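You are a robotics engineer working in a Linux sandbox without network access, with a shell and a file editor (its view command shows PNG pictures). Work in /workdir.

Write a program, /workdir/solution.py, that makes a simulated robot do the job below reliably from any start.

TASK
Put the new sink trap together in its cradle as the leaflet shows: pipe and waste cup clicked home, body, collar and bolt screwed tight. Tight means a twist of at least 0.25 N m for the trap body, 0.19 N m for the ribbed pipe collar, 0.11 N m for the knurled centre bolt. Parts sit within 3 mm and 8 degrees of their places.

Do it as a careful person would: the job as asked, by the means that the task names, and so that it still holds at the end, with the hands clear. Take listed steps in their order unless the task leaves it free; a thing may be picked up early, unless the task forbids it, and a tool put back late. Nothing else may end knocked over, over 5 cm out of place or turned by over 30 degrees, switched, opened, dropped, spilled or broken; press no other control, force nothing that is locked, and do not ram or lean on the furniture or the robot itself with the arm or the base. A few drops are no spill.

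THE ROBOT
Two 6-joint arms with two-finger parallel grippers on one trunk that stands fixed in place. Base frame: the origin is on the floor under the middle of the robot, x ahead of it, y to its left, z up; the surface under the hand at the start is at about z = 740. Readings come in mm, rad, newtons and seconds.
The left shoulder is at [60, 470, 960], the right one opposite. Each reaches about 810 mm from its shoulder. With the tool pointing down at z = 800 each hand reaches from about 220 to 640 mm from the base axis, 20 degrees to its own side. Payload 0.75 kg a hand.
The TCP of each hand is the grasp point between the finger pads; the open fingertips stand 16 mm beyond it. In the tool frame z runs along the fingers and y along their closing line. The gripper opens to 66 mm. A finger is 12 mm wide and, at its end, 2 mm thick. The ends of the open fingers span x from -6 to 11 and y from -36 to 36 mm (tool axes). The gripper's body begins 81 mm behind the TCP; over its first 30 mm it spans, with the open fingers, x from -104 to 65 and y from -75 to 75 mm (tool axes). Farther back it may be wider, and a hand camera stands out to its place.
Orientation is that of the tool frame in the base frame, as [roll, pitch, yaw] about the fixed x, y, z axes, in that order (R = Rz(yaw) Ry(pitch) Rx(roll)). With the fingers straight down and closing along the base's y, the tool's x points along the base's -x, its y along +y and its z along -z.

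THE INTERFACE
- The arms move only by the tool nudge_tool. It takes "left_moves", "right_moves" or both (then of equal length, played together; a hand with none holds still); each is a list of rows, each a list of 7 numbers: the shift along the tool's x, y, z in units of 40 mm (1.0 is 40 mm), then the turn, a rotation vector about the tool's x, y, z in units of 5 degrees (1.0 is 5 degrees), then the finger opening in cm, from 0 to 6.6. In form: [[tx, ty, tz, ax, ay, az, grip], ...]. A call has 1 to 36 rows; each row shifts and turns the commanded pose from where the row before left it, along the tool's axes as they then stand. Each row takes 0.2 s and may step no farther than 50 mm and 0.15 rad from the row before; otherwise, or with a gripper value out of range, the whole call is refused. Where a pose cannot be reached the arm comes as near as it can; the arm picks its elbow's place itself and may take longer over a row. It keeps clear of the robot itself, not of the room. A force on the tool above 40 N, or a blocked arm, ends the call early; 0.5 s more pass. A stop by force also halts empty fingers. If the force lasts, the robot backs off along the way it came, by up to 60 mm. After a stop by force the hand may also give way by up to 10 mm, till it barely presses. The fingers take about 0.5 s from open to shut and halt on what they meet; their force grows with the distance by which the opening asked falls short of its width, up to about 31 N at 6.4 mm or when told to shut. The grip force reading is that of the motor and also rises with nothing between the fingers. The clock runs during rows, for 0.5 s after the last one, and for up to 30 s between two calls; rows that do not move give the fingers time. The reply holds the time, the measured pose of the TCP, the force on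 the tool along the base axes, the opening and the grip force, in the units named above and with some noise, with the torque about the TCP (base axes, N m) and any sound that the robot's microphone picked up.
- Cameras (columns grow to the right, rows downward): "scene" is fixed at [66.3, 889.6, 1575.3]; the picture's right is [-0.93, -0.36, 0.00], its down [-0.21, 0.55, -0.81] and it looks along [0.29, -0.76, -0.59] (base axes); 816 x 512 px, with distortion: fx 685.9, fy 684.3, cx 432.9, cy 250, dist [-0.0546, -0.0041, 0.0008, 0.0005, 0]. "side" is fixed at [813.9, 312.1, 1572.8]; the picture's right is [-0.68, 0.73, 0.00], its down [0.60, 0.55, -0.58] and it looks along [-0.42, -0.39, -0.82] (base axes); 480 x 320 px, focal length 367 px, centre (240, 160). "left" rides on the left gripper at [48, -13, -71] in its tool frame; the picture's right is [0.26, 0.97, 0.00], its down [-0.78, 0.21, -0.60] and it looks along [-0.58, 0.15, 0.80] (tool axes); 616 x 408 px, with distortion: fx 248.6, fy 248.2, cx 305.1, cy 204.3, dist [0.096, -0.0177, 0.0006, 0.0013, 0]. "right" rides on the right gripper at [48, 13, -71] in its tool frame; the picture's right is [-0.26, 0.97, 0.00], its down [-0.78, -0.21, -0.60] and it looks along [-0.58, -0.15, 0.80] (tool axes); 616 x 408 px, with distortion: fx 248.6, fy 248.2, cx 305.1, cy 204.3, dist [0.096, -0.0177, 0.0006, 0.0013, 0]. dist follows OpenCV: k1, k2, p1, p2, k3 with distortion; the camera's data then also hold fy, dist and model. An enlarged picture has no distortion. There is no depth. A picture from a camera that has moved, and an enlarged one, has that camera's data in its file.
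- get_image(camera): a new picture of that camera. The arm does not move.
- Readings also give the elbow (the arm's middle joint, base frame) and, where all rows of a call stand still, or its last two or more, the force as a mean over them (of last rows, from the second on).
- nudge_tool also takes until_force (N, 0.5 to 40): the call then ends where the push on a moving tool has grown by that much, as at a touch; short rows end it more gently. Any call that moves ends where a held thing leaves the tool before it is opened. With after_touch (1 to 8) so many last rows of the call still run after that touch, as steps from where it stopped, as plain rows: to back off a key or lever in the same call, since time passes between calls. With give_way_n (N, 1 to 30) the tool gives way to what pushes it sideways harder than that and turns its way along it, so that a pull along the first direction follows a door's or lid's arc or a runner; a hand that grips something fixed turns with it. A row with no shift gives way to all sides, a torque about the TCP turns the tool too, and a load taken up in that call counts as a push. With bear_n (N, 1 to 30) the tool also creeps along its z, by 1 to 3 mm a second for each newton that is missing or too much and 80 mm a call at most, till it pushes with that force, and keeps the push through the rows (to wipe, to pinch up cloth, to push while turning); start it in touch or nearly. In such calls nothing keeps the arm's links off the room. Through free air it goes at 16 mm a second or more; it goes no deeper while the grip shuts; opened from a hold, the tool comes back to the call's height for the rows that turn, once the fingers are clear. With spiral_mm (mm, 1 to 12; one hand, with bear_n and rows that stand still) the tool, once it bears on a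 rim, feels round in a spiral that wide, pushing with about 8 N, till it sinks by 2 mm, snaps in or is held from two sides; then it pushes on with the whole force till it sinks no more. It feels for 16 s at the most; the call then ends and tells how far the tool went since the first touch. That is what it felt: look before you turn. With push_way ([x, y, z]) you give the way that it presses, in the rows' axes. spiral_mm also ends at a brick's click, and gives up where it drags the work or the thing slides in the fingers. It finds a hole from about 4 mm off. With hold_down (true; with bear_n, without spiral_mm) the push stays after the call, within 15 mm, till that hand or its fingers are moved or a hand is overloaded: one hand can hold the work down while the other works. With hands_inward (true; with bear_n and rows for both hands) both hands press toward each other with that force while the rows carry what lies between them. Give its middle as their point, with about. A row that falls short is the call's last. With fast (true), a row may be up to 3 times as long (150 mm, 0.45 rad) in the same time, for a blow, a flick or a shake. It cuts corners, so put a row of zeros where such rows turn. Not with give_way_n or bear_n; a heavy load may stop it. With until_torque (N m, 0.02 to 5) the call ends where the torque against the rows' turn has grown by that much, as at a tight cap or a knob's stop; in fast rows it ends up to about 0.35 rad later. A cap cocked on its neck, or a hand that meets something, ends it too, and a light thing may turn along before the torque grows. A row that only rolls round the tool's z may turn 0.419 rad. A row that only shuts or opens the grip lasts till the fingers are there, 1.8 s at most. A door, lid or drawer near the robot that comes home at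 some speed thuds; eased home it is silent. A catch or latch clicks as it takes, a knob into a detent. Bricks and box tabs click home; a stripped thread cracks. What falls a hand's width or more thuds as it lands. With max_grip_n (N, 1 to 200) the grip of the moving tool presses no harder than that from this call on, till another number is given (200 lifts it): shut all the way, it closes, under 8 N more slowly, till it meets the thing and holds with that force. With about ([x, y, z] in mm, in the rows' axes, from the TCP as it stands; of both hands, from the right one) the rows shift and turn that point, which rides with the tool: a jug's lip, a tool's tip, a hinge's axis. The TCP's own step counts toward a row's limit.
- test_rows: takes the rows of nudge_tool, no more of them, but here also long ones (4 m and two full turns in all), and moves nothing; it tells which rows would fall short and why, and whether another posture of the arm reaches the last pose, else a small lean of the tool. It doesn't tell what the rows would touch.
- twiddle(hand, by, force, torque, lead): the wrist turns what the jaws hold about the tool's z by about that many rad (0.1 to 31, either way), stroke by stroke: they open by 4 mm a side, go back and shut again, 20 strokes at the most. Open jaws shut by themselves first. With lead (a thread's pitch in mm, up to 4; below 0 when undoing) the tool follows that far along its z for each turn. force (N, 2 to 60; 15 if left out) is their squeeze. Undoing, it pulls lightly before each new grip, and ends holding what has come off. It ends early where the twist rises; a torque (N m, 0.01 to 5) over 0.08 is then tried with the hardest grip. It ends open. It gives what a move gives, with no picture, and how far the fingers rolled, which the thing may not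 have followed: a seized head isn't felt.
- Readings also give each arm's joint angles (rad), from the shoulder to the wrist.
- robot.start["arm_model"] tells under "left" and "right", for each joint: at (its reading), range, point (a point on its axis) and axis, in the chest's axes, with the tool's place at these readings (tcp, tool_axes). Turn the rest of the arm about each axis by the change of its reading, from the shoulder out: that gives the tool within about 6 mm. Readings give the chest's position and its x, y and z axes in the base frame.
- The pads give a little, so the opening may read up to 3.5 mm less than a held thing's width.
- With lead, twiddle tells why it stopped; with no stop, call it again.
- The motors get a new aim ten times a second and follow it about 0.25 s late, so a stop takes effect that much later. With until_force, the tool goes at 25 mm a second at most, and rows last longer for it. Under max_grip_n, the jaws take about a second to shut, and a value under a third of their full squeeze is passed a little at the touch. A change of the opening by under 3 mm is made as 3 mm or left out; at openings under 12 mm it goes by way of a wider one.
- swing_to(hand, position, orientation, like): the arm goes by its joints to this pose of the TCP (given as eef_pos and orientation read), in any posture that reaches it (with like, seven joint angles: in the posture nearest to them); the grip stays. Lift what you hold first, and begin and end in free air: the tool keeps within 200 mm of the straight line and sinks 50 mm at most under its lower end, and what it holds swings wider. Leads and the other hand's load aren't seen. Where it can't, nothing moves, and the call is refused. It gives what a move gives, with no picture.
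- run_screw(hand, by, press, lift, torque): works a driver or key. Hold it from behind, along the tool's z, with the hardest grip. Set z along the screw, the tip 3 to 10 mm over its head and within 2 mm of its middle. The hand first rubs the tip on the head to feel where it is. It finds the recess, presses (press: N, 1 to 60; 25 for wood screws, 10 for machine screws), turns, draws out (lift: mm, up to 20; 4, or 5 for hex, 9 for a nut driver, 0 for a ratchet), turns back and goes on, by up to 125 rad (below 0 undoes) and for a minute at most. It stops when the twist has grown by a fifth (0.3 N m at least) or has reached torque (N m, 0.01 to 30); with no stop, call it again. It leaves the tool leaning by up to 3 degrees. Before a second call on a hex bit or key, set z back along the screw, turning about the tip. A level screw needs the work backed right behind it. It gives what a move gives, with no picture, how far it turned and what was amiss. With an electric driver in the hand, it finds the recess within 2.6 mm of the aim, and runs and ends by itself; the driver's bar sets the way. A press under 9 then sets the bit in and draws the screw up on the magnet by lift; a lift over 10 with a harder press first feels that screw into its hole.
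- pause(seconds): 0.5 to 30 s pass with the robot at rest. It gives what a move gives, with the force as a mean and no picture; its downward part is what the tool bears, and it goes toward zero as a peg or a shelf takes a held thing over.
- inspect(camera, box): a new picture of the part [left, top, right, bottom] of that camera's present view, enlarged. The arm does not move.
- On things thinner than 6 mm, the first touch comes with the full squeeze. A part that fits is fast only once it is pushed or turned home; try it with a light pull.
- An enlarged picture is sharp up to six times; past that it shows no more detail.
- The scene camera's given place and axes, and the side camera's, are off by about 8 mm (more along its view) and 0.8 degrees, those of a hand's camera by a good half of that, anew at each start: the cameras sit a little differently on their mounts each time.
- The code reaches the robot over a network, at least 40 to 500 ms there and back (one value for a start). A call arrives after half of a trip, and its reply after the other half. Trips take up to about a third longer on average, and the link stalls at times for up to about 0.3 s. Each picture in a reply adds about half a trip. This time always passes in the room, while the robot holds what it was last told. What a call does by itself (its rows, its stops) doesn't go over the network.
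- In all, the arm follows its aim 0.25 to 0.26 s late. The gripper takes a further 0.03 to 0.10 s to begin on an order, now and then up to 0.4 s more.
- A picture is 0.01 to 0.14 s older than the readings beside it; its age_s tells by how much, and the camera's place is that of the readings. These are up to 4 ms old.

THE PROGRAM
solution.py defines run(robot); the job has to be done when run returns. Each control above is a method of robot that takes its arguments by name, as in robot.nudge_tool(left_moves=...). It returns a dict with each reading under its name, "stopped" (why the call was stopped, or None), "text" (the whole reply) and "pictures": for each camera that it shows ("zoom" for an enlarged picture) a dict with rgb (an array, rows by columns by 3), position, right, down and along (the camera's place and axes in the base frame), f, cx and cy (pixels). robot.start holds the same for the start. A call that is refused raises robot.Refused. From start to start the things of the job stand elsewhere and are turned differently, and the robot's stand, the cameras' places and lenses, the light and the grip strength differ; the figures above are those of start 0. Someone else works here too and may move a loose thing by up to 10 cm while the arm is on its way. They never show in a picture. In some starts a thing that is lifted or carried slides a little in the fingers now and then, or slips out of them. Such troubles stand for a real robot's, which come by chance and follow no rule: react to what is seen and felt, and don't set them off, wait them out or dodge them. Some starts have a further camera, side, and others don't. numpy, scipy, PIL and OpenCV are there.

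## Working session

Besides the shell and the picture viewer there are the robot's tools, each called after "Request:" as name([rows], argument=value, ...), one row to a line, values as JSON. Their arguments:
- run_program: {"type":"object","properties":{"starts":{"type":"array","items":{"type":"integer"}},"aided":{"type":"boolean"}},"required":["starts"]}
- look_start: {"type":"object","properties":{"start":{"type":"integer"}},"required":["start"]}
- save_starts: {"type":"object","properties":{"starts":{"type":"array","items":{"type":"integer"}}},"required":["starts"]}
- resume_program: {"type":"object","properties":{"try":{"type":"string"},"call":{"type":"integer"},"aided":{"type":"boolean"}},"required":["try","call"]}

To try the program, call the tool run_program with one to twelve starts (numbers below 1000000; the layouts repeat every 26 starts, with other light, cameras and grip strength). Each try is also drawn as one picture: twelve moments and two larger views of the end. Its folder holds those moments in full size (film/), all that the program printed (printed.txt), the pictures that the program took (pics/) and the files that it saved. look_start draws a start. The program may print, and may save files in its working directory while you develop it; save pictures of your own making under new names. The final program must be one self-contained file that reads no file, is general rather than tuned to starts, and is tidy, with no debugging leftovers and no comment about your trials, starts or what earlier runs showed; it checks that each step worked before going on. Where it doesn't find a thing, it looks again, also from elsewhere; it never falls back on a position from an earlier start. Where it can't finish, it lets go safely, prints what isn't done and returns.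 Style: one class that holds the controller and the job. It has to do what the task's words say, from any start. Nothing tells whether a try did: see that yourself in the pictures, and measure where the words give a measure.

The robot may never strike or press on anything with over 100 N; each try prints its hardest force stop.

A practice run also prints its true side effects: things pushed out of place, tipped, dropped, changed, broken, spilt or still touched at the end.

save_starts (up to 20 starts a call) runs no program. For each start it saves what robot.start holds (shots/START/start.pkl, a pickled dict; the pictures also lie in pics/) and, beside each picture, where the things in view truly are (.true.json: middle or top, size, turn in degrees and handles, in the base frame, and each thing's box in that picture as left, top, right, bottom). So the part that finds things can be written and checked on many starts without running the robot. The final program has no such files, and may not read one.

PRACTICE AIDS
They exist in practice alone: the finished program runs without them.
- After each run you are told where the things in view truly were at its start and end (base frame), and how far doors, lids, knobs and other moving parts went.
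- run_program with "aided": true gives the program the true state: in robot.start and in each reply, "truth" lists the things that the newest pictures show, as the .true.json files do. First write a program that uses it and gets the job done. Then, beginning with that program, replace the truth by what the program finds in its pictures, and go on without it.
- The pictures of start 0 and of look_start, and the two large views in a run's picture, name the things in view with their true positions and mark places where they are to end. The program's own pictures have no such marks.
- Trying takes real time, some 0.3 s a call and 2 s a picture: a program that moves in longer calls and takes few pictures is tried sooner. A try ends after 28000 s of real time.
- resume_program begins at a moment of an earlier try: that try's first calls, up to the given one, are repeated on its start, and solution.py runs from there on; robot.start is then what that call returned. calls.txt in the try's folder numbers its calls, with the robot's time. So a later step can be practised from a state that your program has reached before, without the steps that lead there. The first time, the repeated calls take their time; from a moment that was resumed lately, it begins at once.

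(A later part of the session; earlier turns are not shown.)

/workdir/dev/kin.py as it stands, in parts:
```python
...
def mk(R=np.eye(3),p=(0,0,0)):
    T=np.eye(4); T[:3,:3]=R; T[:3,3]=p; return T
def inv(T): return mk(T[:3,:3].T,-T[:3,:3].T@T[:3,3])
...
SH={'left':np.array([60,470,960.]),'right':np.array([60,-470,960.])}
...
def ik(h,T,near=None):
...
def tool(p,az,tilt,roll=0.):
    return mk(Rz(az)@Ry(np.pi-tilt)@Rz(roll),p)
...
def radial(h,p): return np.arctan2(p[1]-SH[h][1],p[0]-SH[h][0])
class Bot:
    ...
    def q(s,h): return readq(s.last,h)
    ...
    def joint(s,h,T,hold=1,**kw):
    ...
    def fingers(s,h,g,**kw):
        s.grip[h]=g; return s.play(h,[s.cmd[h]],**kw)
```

```bash
cd /workdir; cat >> dev/kin.py <<'E'
def camT(p): return mk(np.c_[p['right'],p['down'],p['along']],p['position'])
CAM={h:mk(np.array([[.256*s,.967,0],[-.776,.205*s,-.597],[-.577,.153*s,.802]]).T,[48,-12.8*s,-71]) for h,s in(('left',1),('right',-1))}
def zoom_at(b,cam,P,rad,C=None,f=248.6,c=(305.1,204.3),size=(616,408)):
    if C is None: C=b.T(cam)@CAM[cam]
    x=inv(C)[:3]@np.r_[P,1]; n=x[:2]/x[2]
    if cam in SH: r2=n@n; n=n*(1+.096*r2-.0177*r2*r2)
    u=n*f+c; hh=rad*f/x[2]; w=hh*1.5
    box=[max(0,u[0]-w),max(0,u[1]-hh),min(size[0],u[0]+w),min(size[1],u[1]+hh)]
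    return b.r.inspect(camera=cam,box=[int(v) for v in box])
E
cat > solution.py <<'E'
import sys; sys.path.insert(0,'/workdir/dev')
from kin import *
import json,pickle
def run(robot):
    b=Bot(robot); print(robot.start['truth'][:2] if isinstance(robot.start['truth'],list) else robot.start['truth'])
    tr={}
    for c in ('scene','side','left','right'):
        for t in json.load(open(f'/workdir/shots/0/pics/000_{c}.true.json'))['things']: tr[t['name']]=t
    b.joint('right',tool([300,-350,1000],0,.3))
    for h,names in (('left',['trap body','red bowl seal','blue pipe washer','waste cup','tail pipe','trap bowl']),('right',['trap bowl','knurled centre bolt','ribbed pipe collar','black waste gasket','domed stopper','waste flange'])):
        for n in names:
            P=np.array(tr[n]['centre']); sz=tr[n]['size']; 
            for tilt,d in ((10,60),(50,70)):
                t=np.radians(tilt); az=radial(h,P)
                if n=='trap body': az-=.6
                for k in range(30):
                    T=tool(P,az,t); T[:3,3]-=T[:3,2]*(d+sz[2]/2)
                    T[2,3]=max(T[2,3],850 if n in('tail pipe','knurled centre bolt','trap bowl','waste cup') else 820)
                    if ik(h,T) is not None and ik(h,T)[2]>.45: break
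                    d+=3; t+=.01
                b.joint(h,T,hold=2)
                robot.get_image(camera=h)
                zoom_at(b,h,P,max(sz)*.62+8)
                print(n,tilt,np.round(b.T(h)[:3,3]),np.round(b.q(h),2))
            U=b.cmd[h].copy(); U[2,3]=900; b.joint(h,U)
        b.joint(h,tool([300,350 if h=='left' else -350,1000],0,.3))
E
```

```text
(no output)
```

Request:
run_program(starts=[0], aided=true)

```text
start 0: the program crashed; ended at 94 s after 81 calls; force stops 0; side effects: none; picture: runs/006_start0/film.png
truly, at the start (base frame, mm): red bowl seal middle [400.0, 135.0, 761.0], turned -90.0 degrees; blue pipe washer middle [535.0, 155.0, 762.0], turned -90.0 degrees; black waste gasket middle [395.0, -180.0, 761.0], turned -90.0 degrees; waste flange middle [432.0, -384.0, 752.0], turned 83.0 degrees; domed stopper middle [621.0, -272.0, 761.0], turned 25.0 degrees; trap body middle [351.0, 257.0, 790.0], turned 91.0 degrees; tail pipe middle [581.0, 76.0, 797.0], turned -137.0 degrees; ribbed pipe collar middle [489.0, -90.0, 761.0], turned -108.0 degrees; waste cup middle [511.0, 87.0, 773.0], turned -76.0 degrees; knurled centre bolt middle [635.0, 23.0, 770.0], turned -77.0 degrees; trap bowl middle [525.0, -5.0, 778.0], turned -90.0 degrees; teal trap board middle [480.0, -5.0, 755.0], turned -90.0 degrees
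truly, at the end (base frame, mm): red bowl seal middle [400.0, 135.0, 761.0], turned -90.0 degrees; blue pipe washer middle [535.0, 155.0, 762.0], turned -90.0 degrees; black waste gasket middle [395.0, -180.0, 761.0], turned -90.0 degrees; waste flange middle [432.0, -384.0, 752.0], turned 83.0 degrees; domed stopper middle [621.0, -272.0, 761.0], turned 25.0 degrees; trap body middle [345.0, 262.0, 790.0], turned 88.0 degrees; tail pipe middle [581.0, 76.0, 797.0], turned -137.0 degrees; ribbed pipe collar middle [489.0, -90.0, 761.0], turned -108.0 degrees; waste cup middle [458.0, 142.0, 773.0], turned -77.0 degrees; knurled centre bolt middle [635.0, 23.0, 770.0], turned -77.0 degrees; trap bowl middle [525.0, -5.0, 778.0], turned -90.0 degrees; teal trap board middle [480.0, -5.0, 755.0], turned -90.0 degrees; leaflet middle [762.0, -7.0, 873.0], turned -91.0 degrees
[40.0, 40.0, 7.0], 'yaw': -90.0, 'tilt': 0, 'foot_top_z': [759.0, 766.0]}]
trap body 10 [345. 272. 884.] [-0.54  0.06  2.13 -0.16  0.84  0.79]
trap body 50 [325. 334. 864.] [ 0.04  0.05  2.61 -1.45  0.84  2.52]
red bowl seal 10 [390. 143. 826.] [-0.78  0.47  1.74 -0.01  0.76  0.  ]
red bowl seal 50 [360. 174. 815.] [-0.78  0.34  2.41 -0.   -0.47 -0.  ]
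blue pipe washer 10 [523. 159. 828.] [-0.59  0.74  1.23 -0.01  0.99  0.  ]
blue pipe washer 50 [486. 187. 808.] [-0.58  0.51  2.06  0.02 -0.28 -0.02]
waste cup 10 [500.  98. 859.] [-0.7   0.76  1.08 -0.    1.12  0.  ]
waste cup 50 [455. 134. 839.] [-0.7   0.44  2.03  0.   -0.18 -0.01]
tail pipe 10 [559.  90. 918.] [-0.65  0.99  0.45 -0.    1.47  0.  ]
tail pipe 50 [508. 131. 859.] [-0.65  0.49  1.83 -0.01 -0.03  0.01]
trap bowl 10 [507.  14. 896.] [-0.79  1.    0.52 -0.    1.34 -0.  ]
trap bowl 50 [471.  51. 834.] [-0.8   0.61  1.72  0.01 -0.03 -0.02]
trap bowl 10 [512. -24. 878.] [ 0.78  1.08  0.42  0.    1.43 -0.  ]
trap bowl 50 [471. -61. 835.] [ 0.78  0.59  1.76  0.03 -0.04 -0.04]
unreachable right [578.20176295 -25.69831455 919.30316282]
knurled centre bolt 10 [469. -61. 882.] [ 0.78  0.48  1.74  0.02  0.08 -0.02]
knurled centre bolt 50 [580. -21. 851.] [ 0.71  0.85  1.18  0.01  0.23 -0.02]
ribbed pipe collar 10 [ 480. -102.  814.] [ 0.72  0.78  1.2   0.    1.01 -0.01]
ribbed pipe collar 50 [ 441. -133.  808.] [ 0.72  0.51  2.07  0.01 -0.28 -0.01]
black waste gasket 10 [ 386. -186.  826.] [ 0.72  0.38  1.89 -0.    0.68  0.  ]
black waste gasket 50 [ 352. -217.  814.] [ 0.71  0.29  2.54 -0.02 -0.54  0.01]
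domed stopper 10 [ 607. -273.  833.] [ 0.34  0.82  1.05  0.01  1.09 -0.  ]
domed stopper 50 [ 560. -292.  805.] [ 0.34  0.55  1.97 -0.02 -0.22  0.03]
Traceback (most recent call last):
  File "solution.py", line 23, in run
    zoom_at(b,h,P,max(sz)*.62+8)
    ~~~~~~~^^^^^^^^^^^^^^^^^^^^^
  File "/workdir/dev/kin.py", line 76, in zoom_at
    return b.r.inspect(camera=cam,box=[int(v) for v in box])
           ~~~~~~~~~~~^^^^^^^^^^^^^^^^^^^^^^^^^^^^^^^^^^^^^^
Refused: -1554 is not a number from 0 to 616
```

```bash
cd /workdir; cat > dev/sheet.py <<'E'
import sys,cv2,numpy as np
def sheet(files,out,cols=3,w=616):
    ims=[cv2.imread(f) if isinstance(f,str) else f for f in files]
    ims=[cv2.resize(i,(w,int(i.shape[0]*w/i.shape[1])),interpolation=cv2.INTER_AREA) for i in ims]
    h=max(i.shape[0] for i in ims); rows=(len(ims)+cols-1)//cols
    W=np.zeros((rows*h,cols*w,3),np.uint8)
    for k,i in enumerate(ims):
        if isinstance(files[k],str): cv2.putText(i,files[k].split('/')[-1][:-4],(4,14),0,.5,(0,255,255),1)
        W[k//cols*h:k//cols*h+i.shape[0],k%cols*w:k%cols*w+w]=i
    cv2.imwrite(out,W)
if __name__=='__main__': sheet(sys.argv[4:],sys.argv[1],int(sys.argv[2]),int(sys.argv[3]))
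E
python3 dev/sheet.py pics/a.png 3 616 $(ls runs/006*/pics/*zoom.png | head -12); python3 dev/sheet.py pics/b.png 3 616 $(ls runs/006*/pics/*zoom.png | tail -12)
```

```text
(no output)
```

View /workdir/pics/a.png

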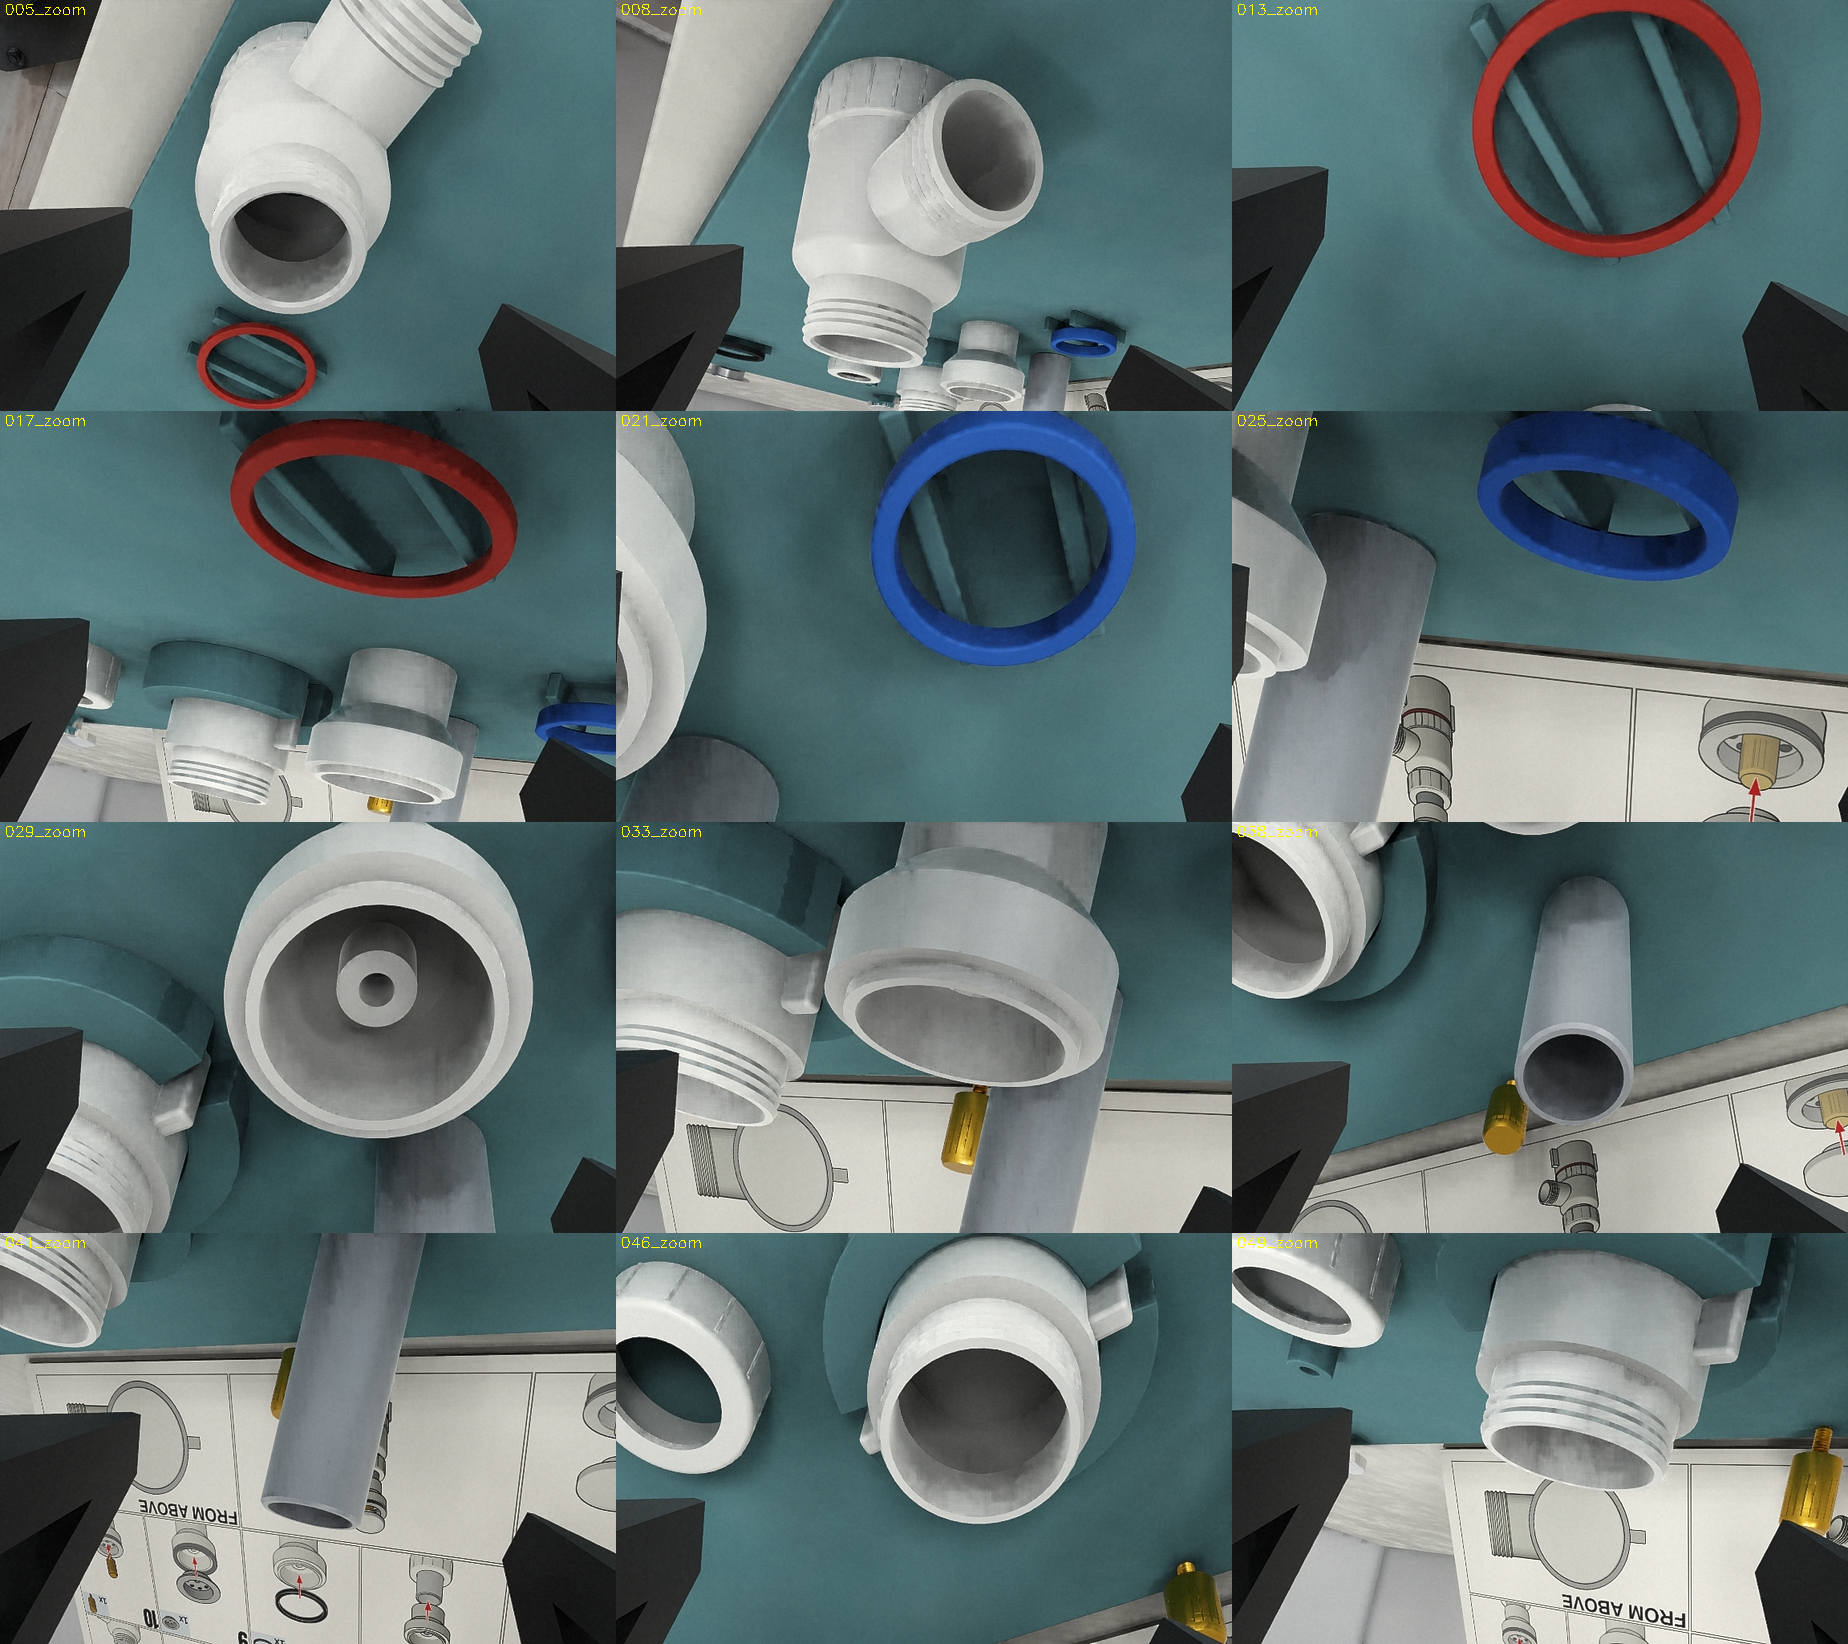

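View /workdir/pics/b.png

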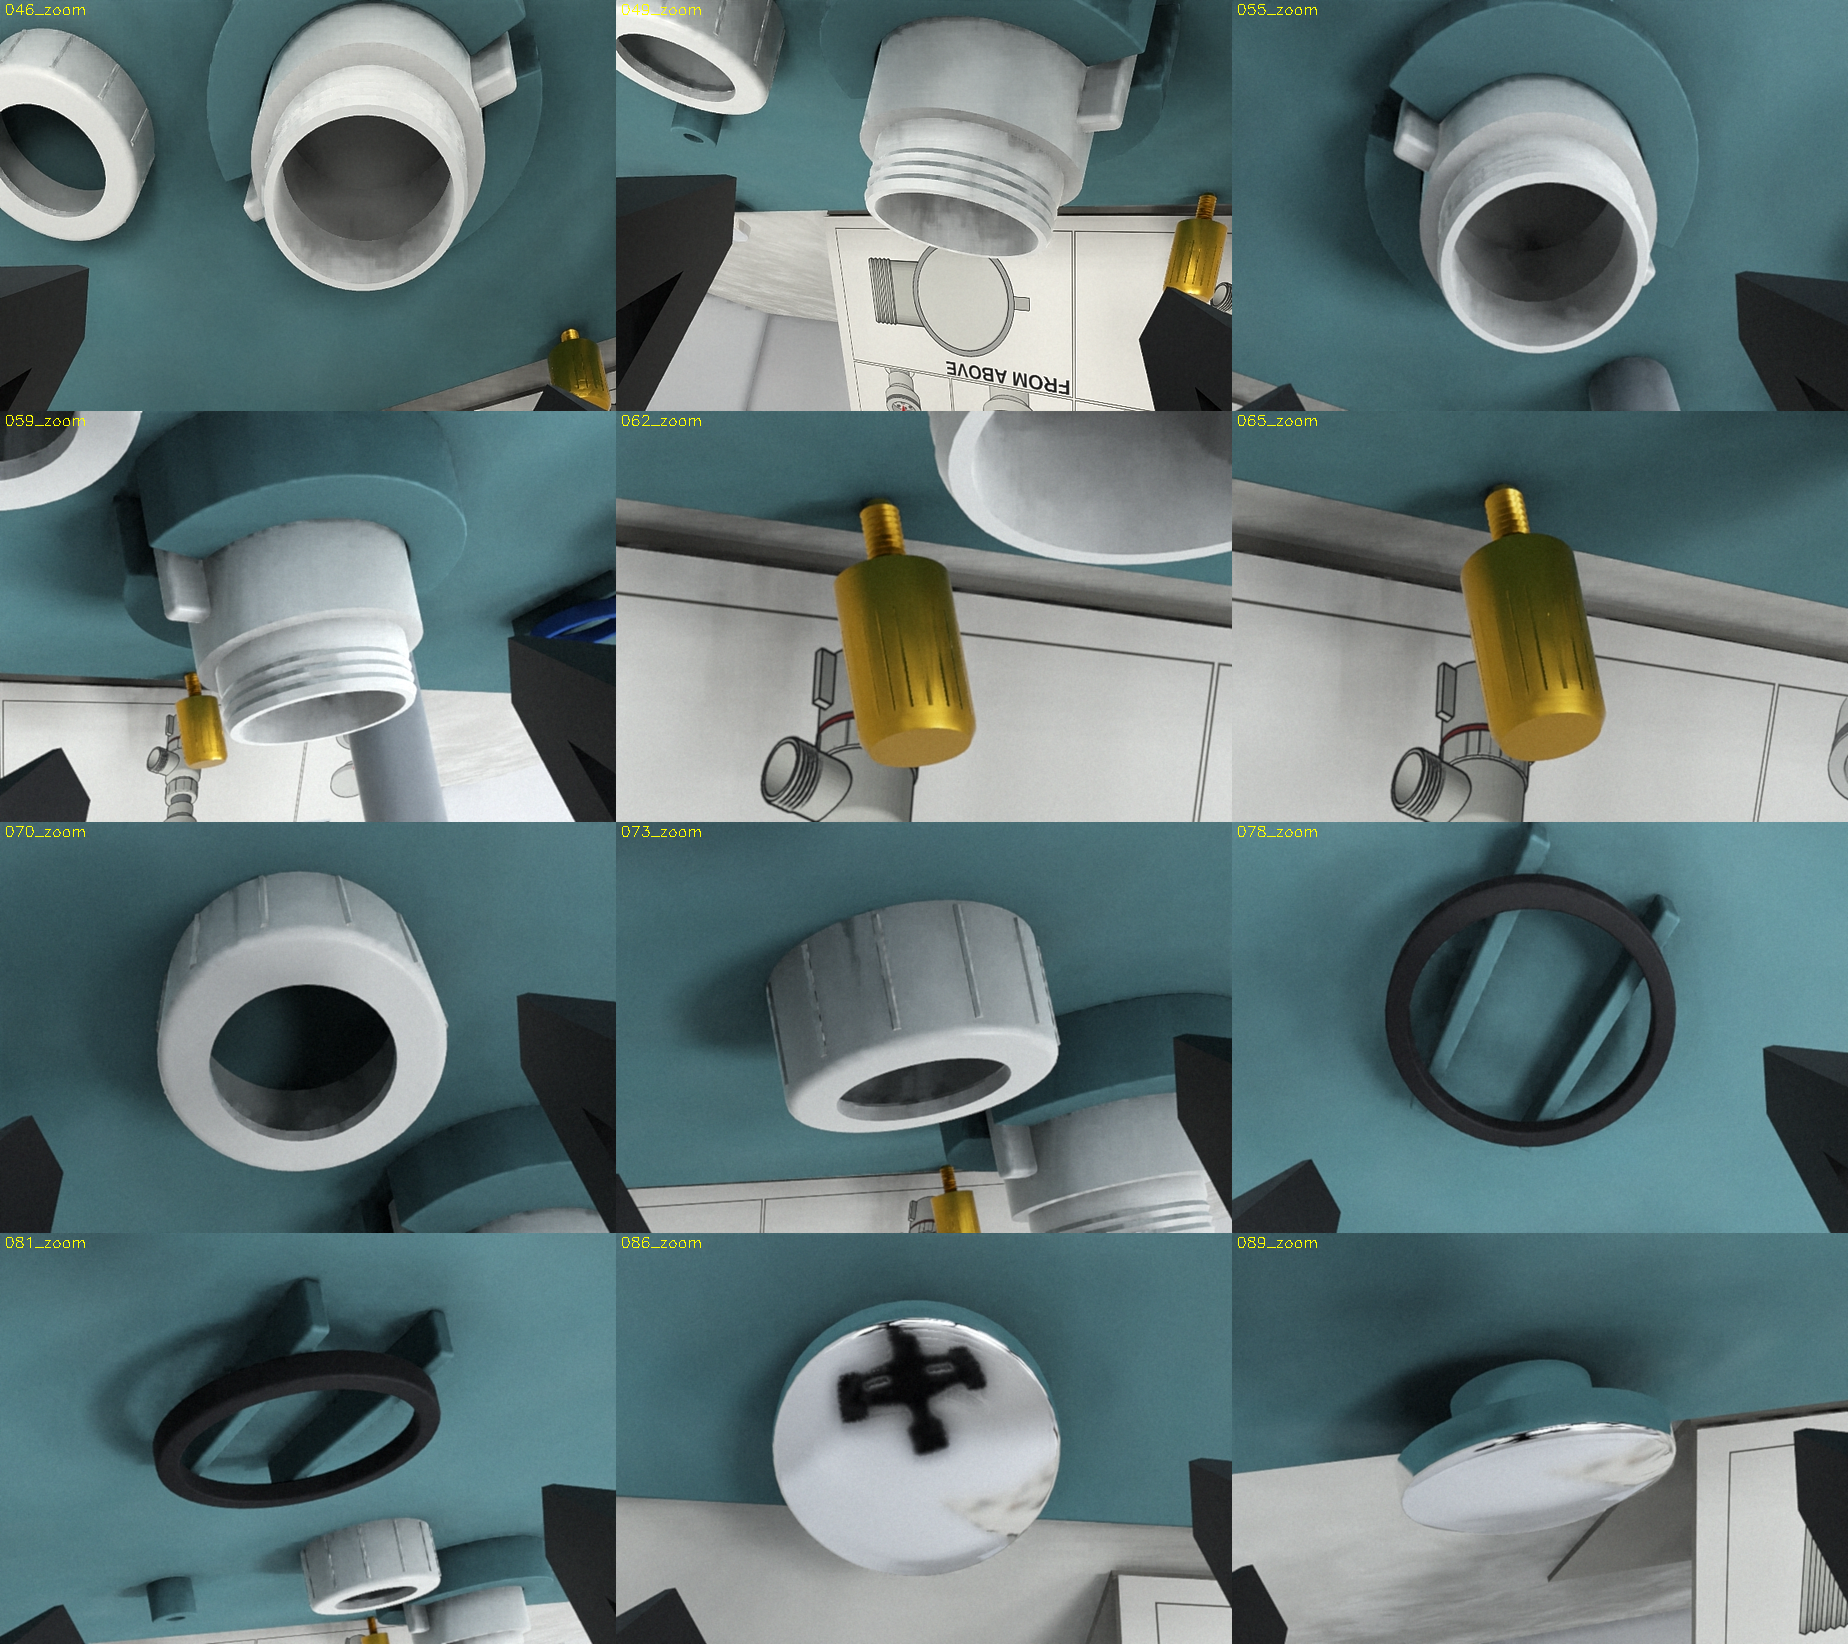

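View /workdir/runs/006_start0/film.png

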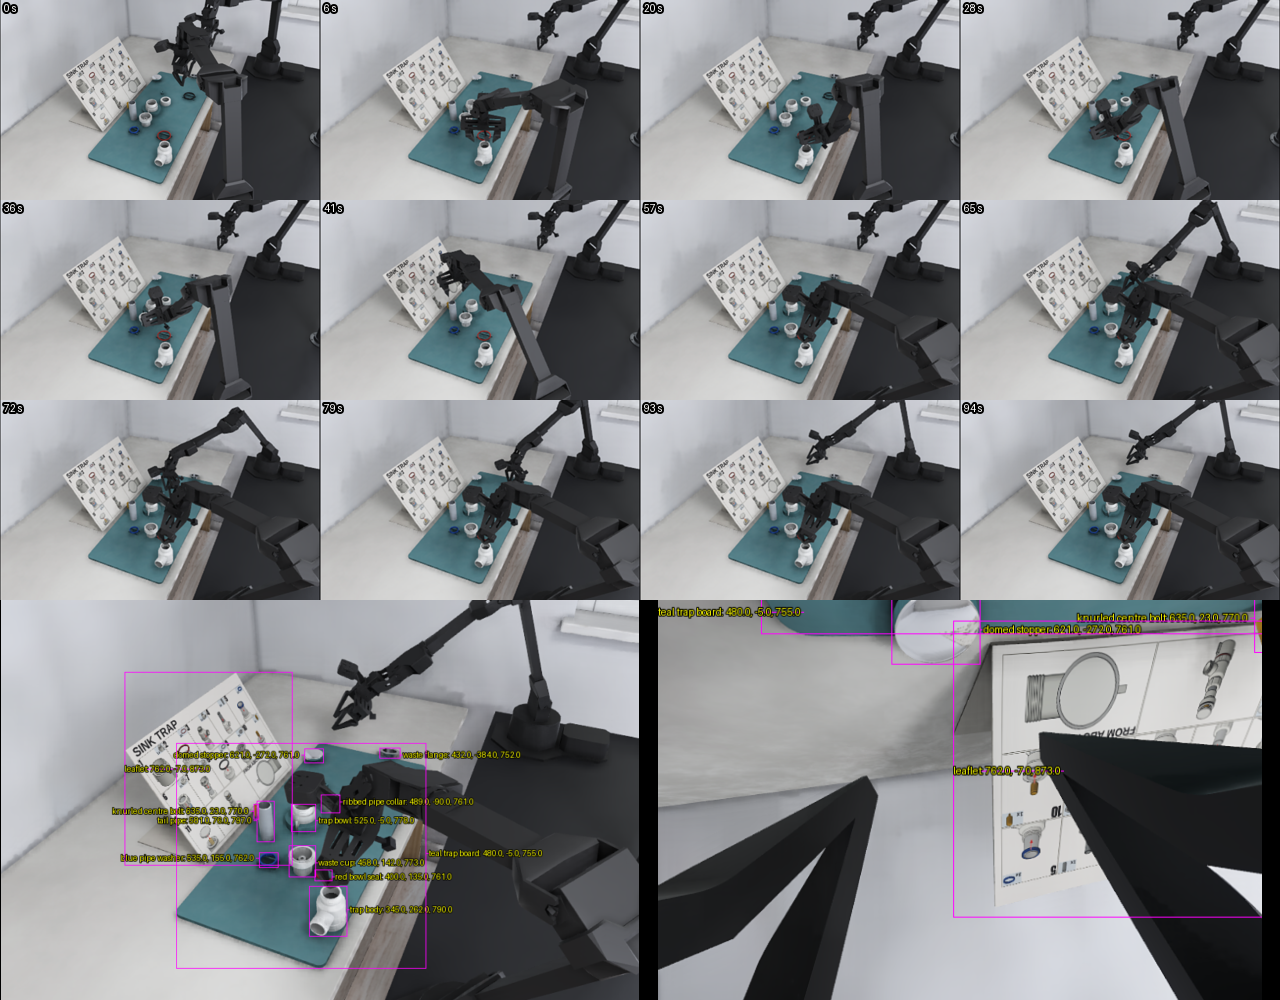

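```bash
cd /workdir; cat > solution.py <<'E'
import sys; sys.path.insert(0,'/workdir/dev')
from kin import *
import json,pickle
def run(robot):
    b=Bot(robot)
    b.joint('left',tool([330,250,1000],-.5,.3))
    b.joint('right',tool([430,-380,880],0.2,.1),hold=2)
    P=np.array([432,-384,752.])
    robot.get_image(camera='right'); zoom_at(b,'right',P,55)
    b.joint('right',tool([425,-330,830],-1.2,.6),hold=2)
    robot.get_image(camera='right'); zoom_at(b,'right',P,55)
    b.joint('right',tool([420,-420,830],1.,.6),hold=2)
    robot.get_image(camera='right'); zoom_at(b,'right',P,55)
    for h,y in (('right',-480),('left',480)):
        b.joint(h,tool([480,y,950],0,.0),hold=2)
        for g in (6.6,4.5,2.5,0):
            r=b.fingers(h,g); r=robot.pause(seconds=.5); print(h,r[h+'_finger_gap'],r[h+'_grip_force'])
            robot.get_image(camera=h); robot.inspect(camera=h,box=[155,90,455,290])
        b.fingers(h,6.6)
    # right gripper seen by the left camera from three sides
    b.joint('left',tool([380,200,1000],-1.57,.8),hold=1)
    for az in (0,.8,1.57):
        b.joint('right',tool([380,-30,960],az,0),hold=2)
        robot.get_image(camera='left'); zoom_at(b,'left',[380,-30,1010],90)
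        zoom_at(b,'left',[380,-30,965],40)
        print(b.T('right').round(3).tolist())
E
```

```text
(no output)
```

Request:
run_program(starts=[0])

```text
start 0: the program ran to its end; ended at 56 s after 59 calls; force stops 0; side effects: none; picture: runs/007_start0/film.png
truly, at the start (base frame, mm): red bowl seal middle [400.0, 135.0, 761.0], turned -90.0 degrees; blue pipe washer middle [535.0, 155.0, 762.0], turned -90.0 degrees; black waste gasket middle [395.0, -180.0, 761.0], turned -90.0 degrees; waste flange middle [432.0, -384.0, 752.0], turned 83.0 degrees; domed stopper middle [621.0, -272.0, 761.0], turned 25.0 degrees; trap body middle [351.0, 257.0, 790.0], turned 91.0 degrees; tail pipe middle [581.0, 76.0, 797.0], turned -137.0 degrees; ribbed pipe collar middle [489.0, -90.0, 761.0], turned -108.0 degrees; waste cup middle [511.0, 87.0, 773.0], turned -76.0 degrees; knurled centre bolt middle [635.0, 23.0, 770.0], turned -77.0 degrees; trap bowl middle [525.0, -5.0, 778.0], turned -90.0 degrees; teal trap board middle [480.0, -5.0, 755.0], turned -90.0 degrees
truly, at the end (base frame, mm): red bowl seal middle [400.0, 135.0, 761.0], turned -90.0 degrees; blue pipe washer middle [535.0, 155.0, 762.0], turned -90.0 degrees; black waste gasket middle [395.0, -180.0, 761.0], turned -90.0 degrees; waste flange middle [432.0, -384.0, 752.0], turned 83.0 degrees; domed stopper middle [621.0, -272.0, 761.0], turned 25.0 degrees; trap body middle [351.0, 257.0, 790.0], turned 91.0 degrees; tail pipe middle [581.0, 76.0, 797.0], turned -137.0 degrees; ribbed pipe collar middle [489.0, -90.0, 761.0], turned -108.0 degrees; waste cup middle [511.0, 87.0, 773.0], turned -76.0 degrees; knurled centre bolt middle [635.0, 23.0, 770.0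], turned -77.0 degrees; trap bowl middle [525.0, -5.0, 778.0], turned -90.0 degrees; teal trap board middle [480.0, -5.0, 755.0], turned -90.0 degrees; leaflet middle [762.0, -7.0, 873.0], turned -91.0 degrees
right 66.1 0.0
right 44.9 0.0
right 24.9 0.0
right 0.0 24.1
left 66.1 0.0
left 44.9 0.0
left 24.9 0.0
left 0.0 24.0
[[-1.0, -0.001, 0.002, 381.2], [-0.001, 1.0, -0.0, -29.9], [-0.002, -0.0, -1.0, 961.0], [0.0, 0.0, 0.0, 1.0]]
[[-0.701, -0.714, -0.0, 381.1], [-0.714, 0.701, -0.003, -30.2], [0.002, -0.002, -1.0, 960.0], [0.0, 0.0, 0.0, 1.0]]
[[-0.007, -1.0, 0.001, 381.2], [-1.0, 0.007, -0.003, -30.3], [0.003, -0.001, -1.0, 959.9], [0.0, 0.0, 0.0, 1.0]]
```

```bash
cd /workdir; ls runs/007*/pics/*.png | tr '\n' ' ';  python3 dev/sheet.py pics/a.png 3 616 $(ls runs/007*/pics/*.png | sed -n '5,16p'); python3 dev/sheet.py pics/b.png 3 616 $(ls runs/007*/pics/*.png | tail -9)
```

```text
runs/007_start0/pics/000_left.png runs/007_start0/pics/000_right.png runs/007_start0/pics/000_scene.png runs/007_start0/pics/000_side.png runs/007_start0/pics/004_right.png runs/007_start0/pics/005_zoom.png runs/007_start0/pics/008_right.png runs/007_start0/pics/009_zoom.png runs/007_start0/pics/011_right.png runs/007_start0/pics/012_zoom.png runs/007_start0/pics/017_right.png runs/007_start0/pics/018_zoom.png runs/007_start0/pics/021_right.png runs/007_start0/pics/022_zoom.png runs/007_start0/pics/026_right.png runs/007_start0/pics/027_zoom.png runs/007_start0/pics/030_right.png runs/007_start0/pics/031_zoom.png runs/007_start0/pics/037_left.png runs/007_start0/pics/038_zoom.png runs/007_start0/pics/041_left.png runs/007_start0/pics/042_zoom.png runs/007_start0/pics/046_left.png runs/007_start0/pics/047_zoom.png runs/007_start0/pics/050_left.png runs/007_start0/pics/051_zoom.png runs/007_start0/pics/056_left.png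 runs/007_start0/pics/057_zoom.png runs/007_start0/pics/058_zoom.png runs/007_start0/pics/061_left.png runs/007_start0/pics/062_zoom.png runs/007_start0/pics/063_zoom.png runs/007_start0/pics/065_left.png runs/007_start0/pics/066_zoom.png runs/007_start0/pics/067_zoom.png 
```

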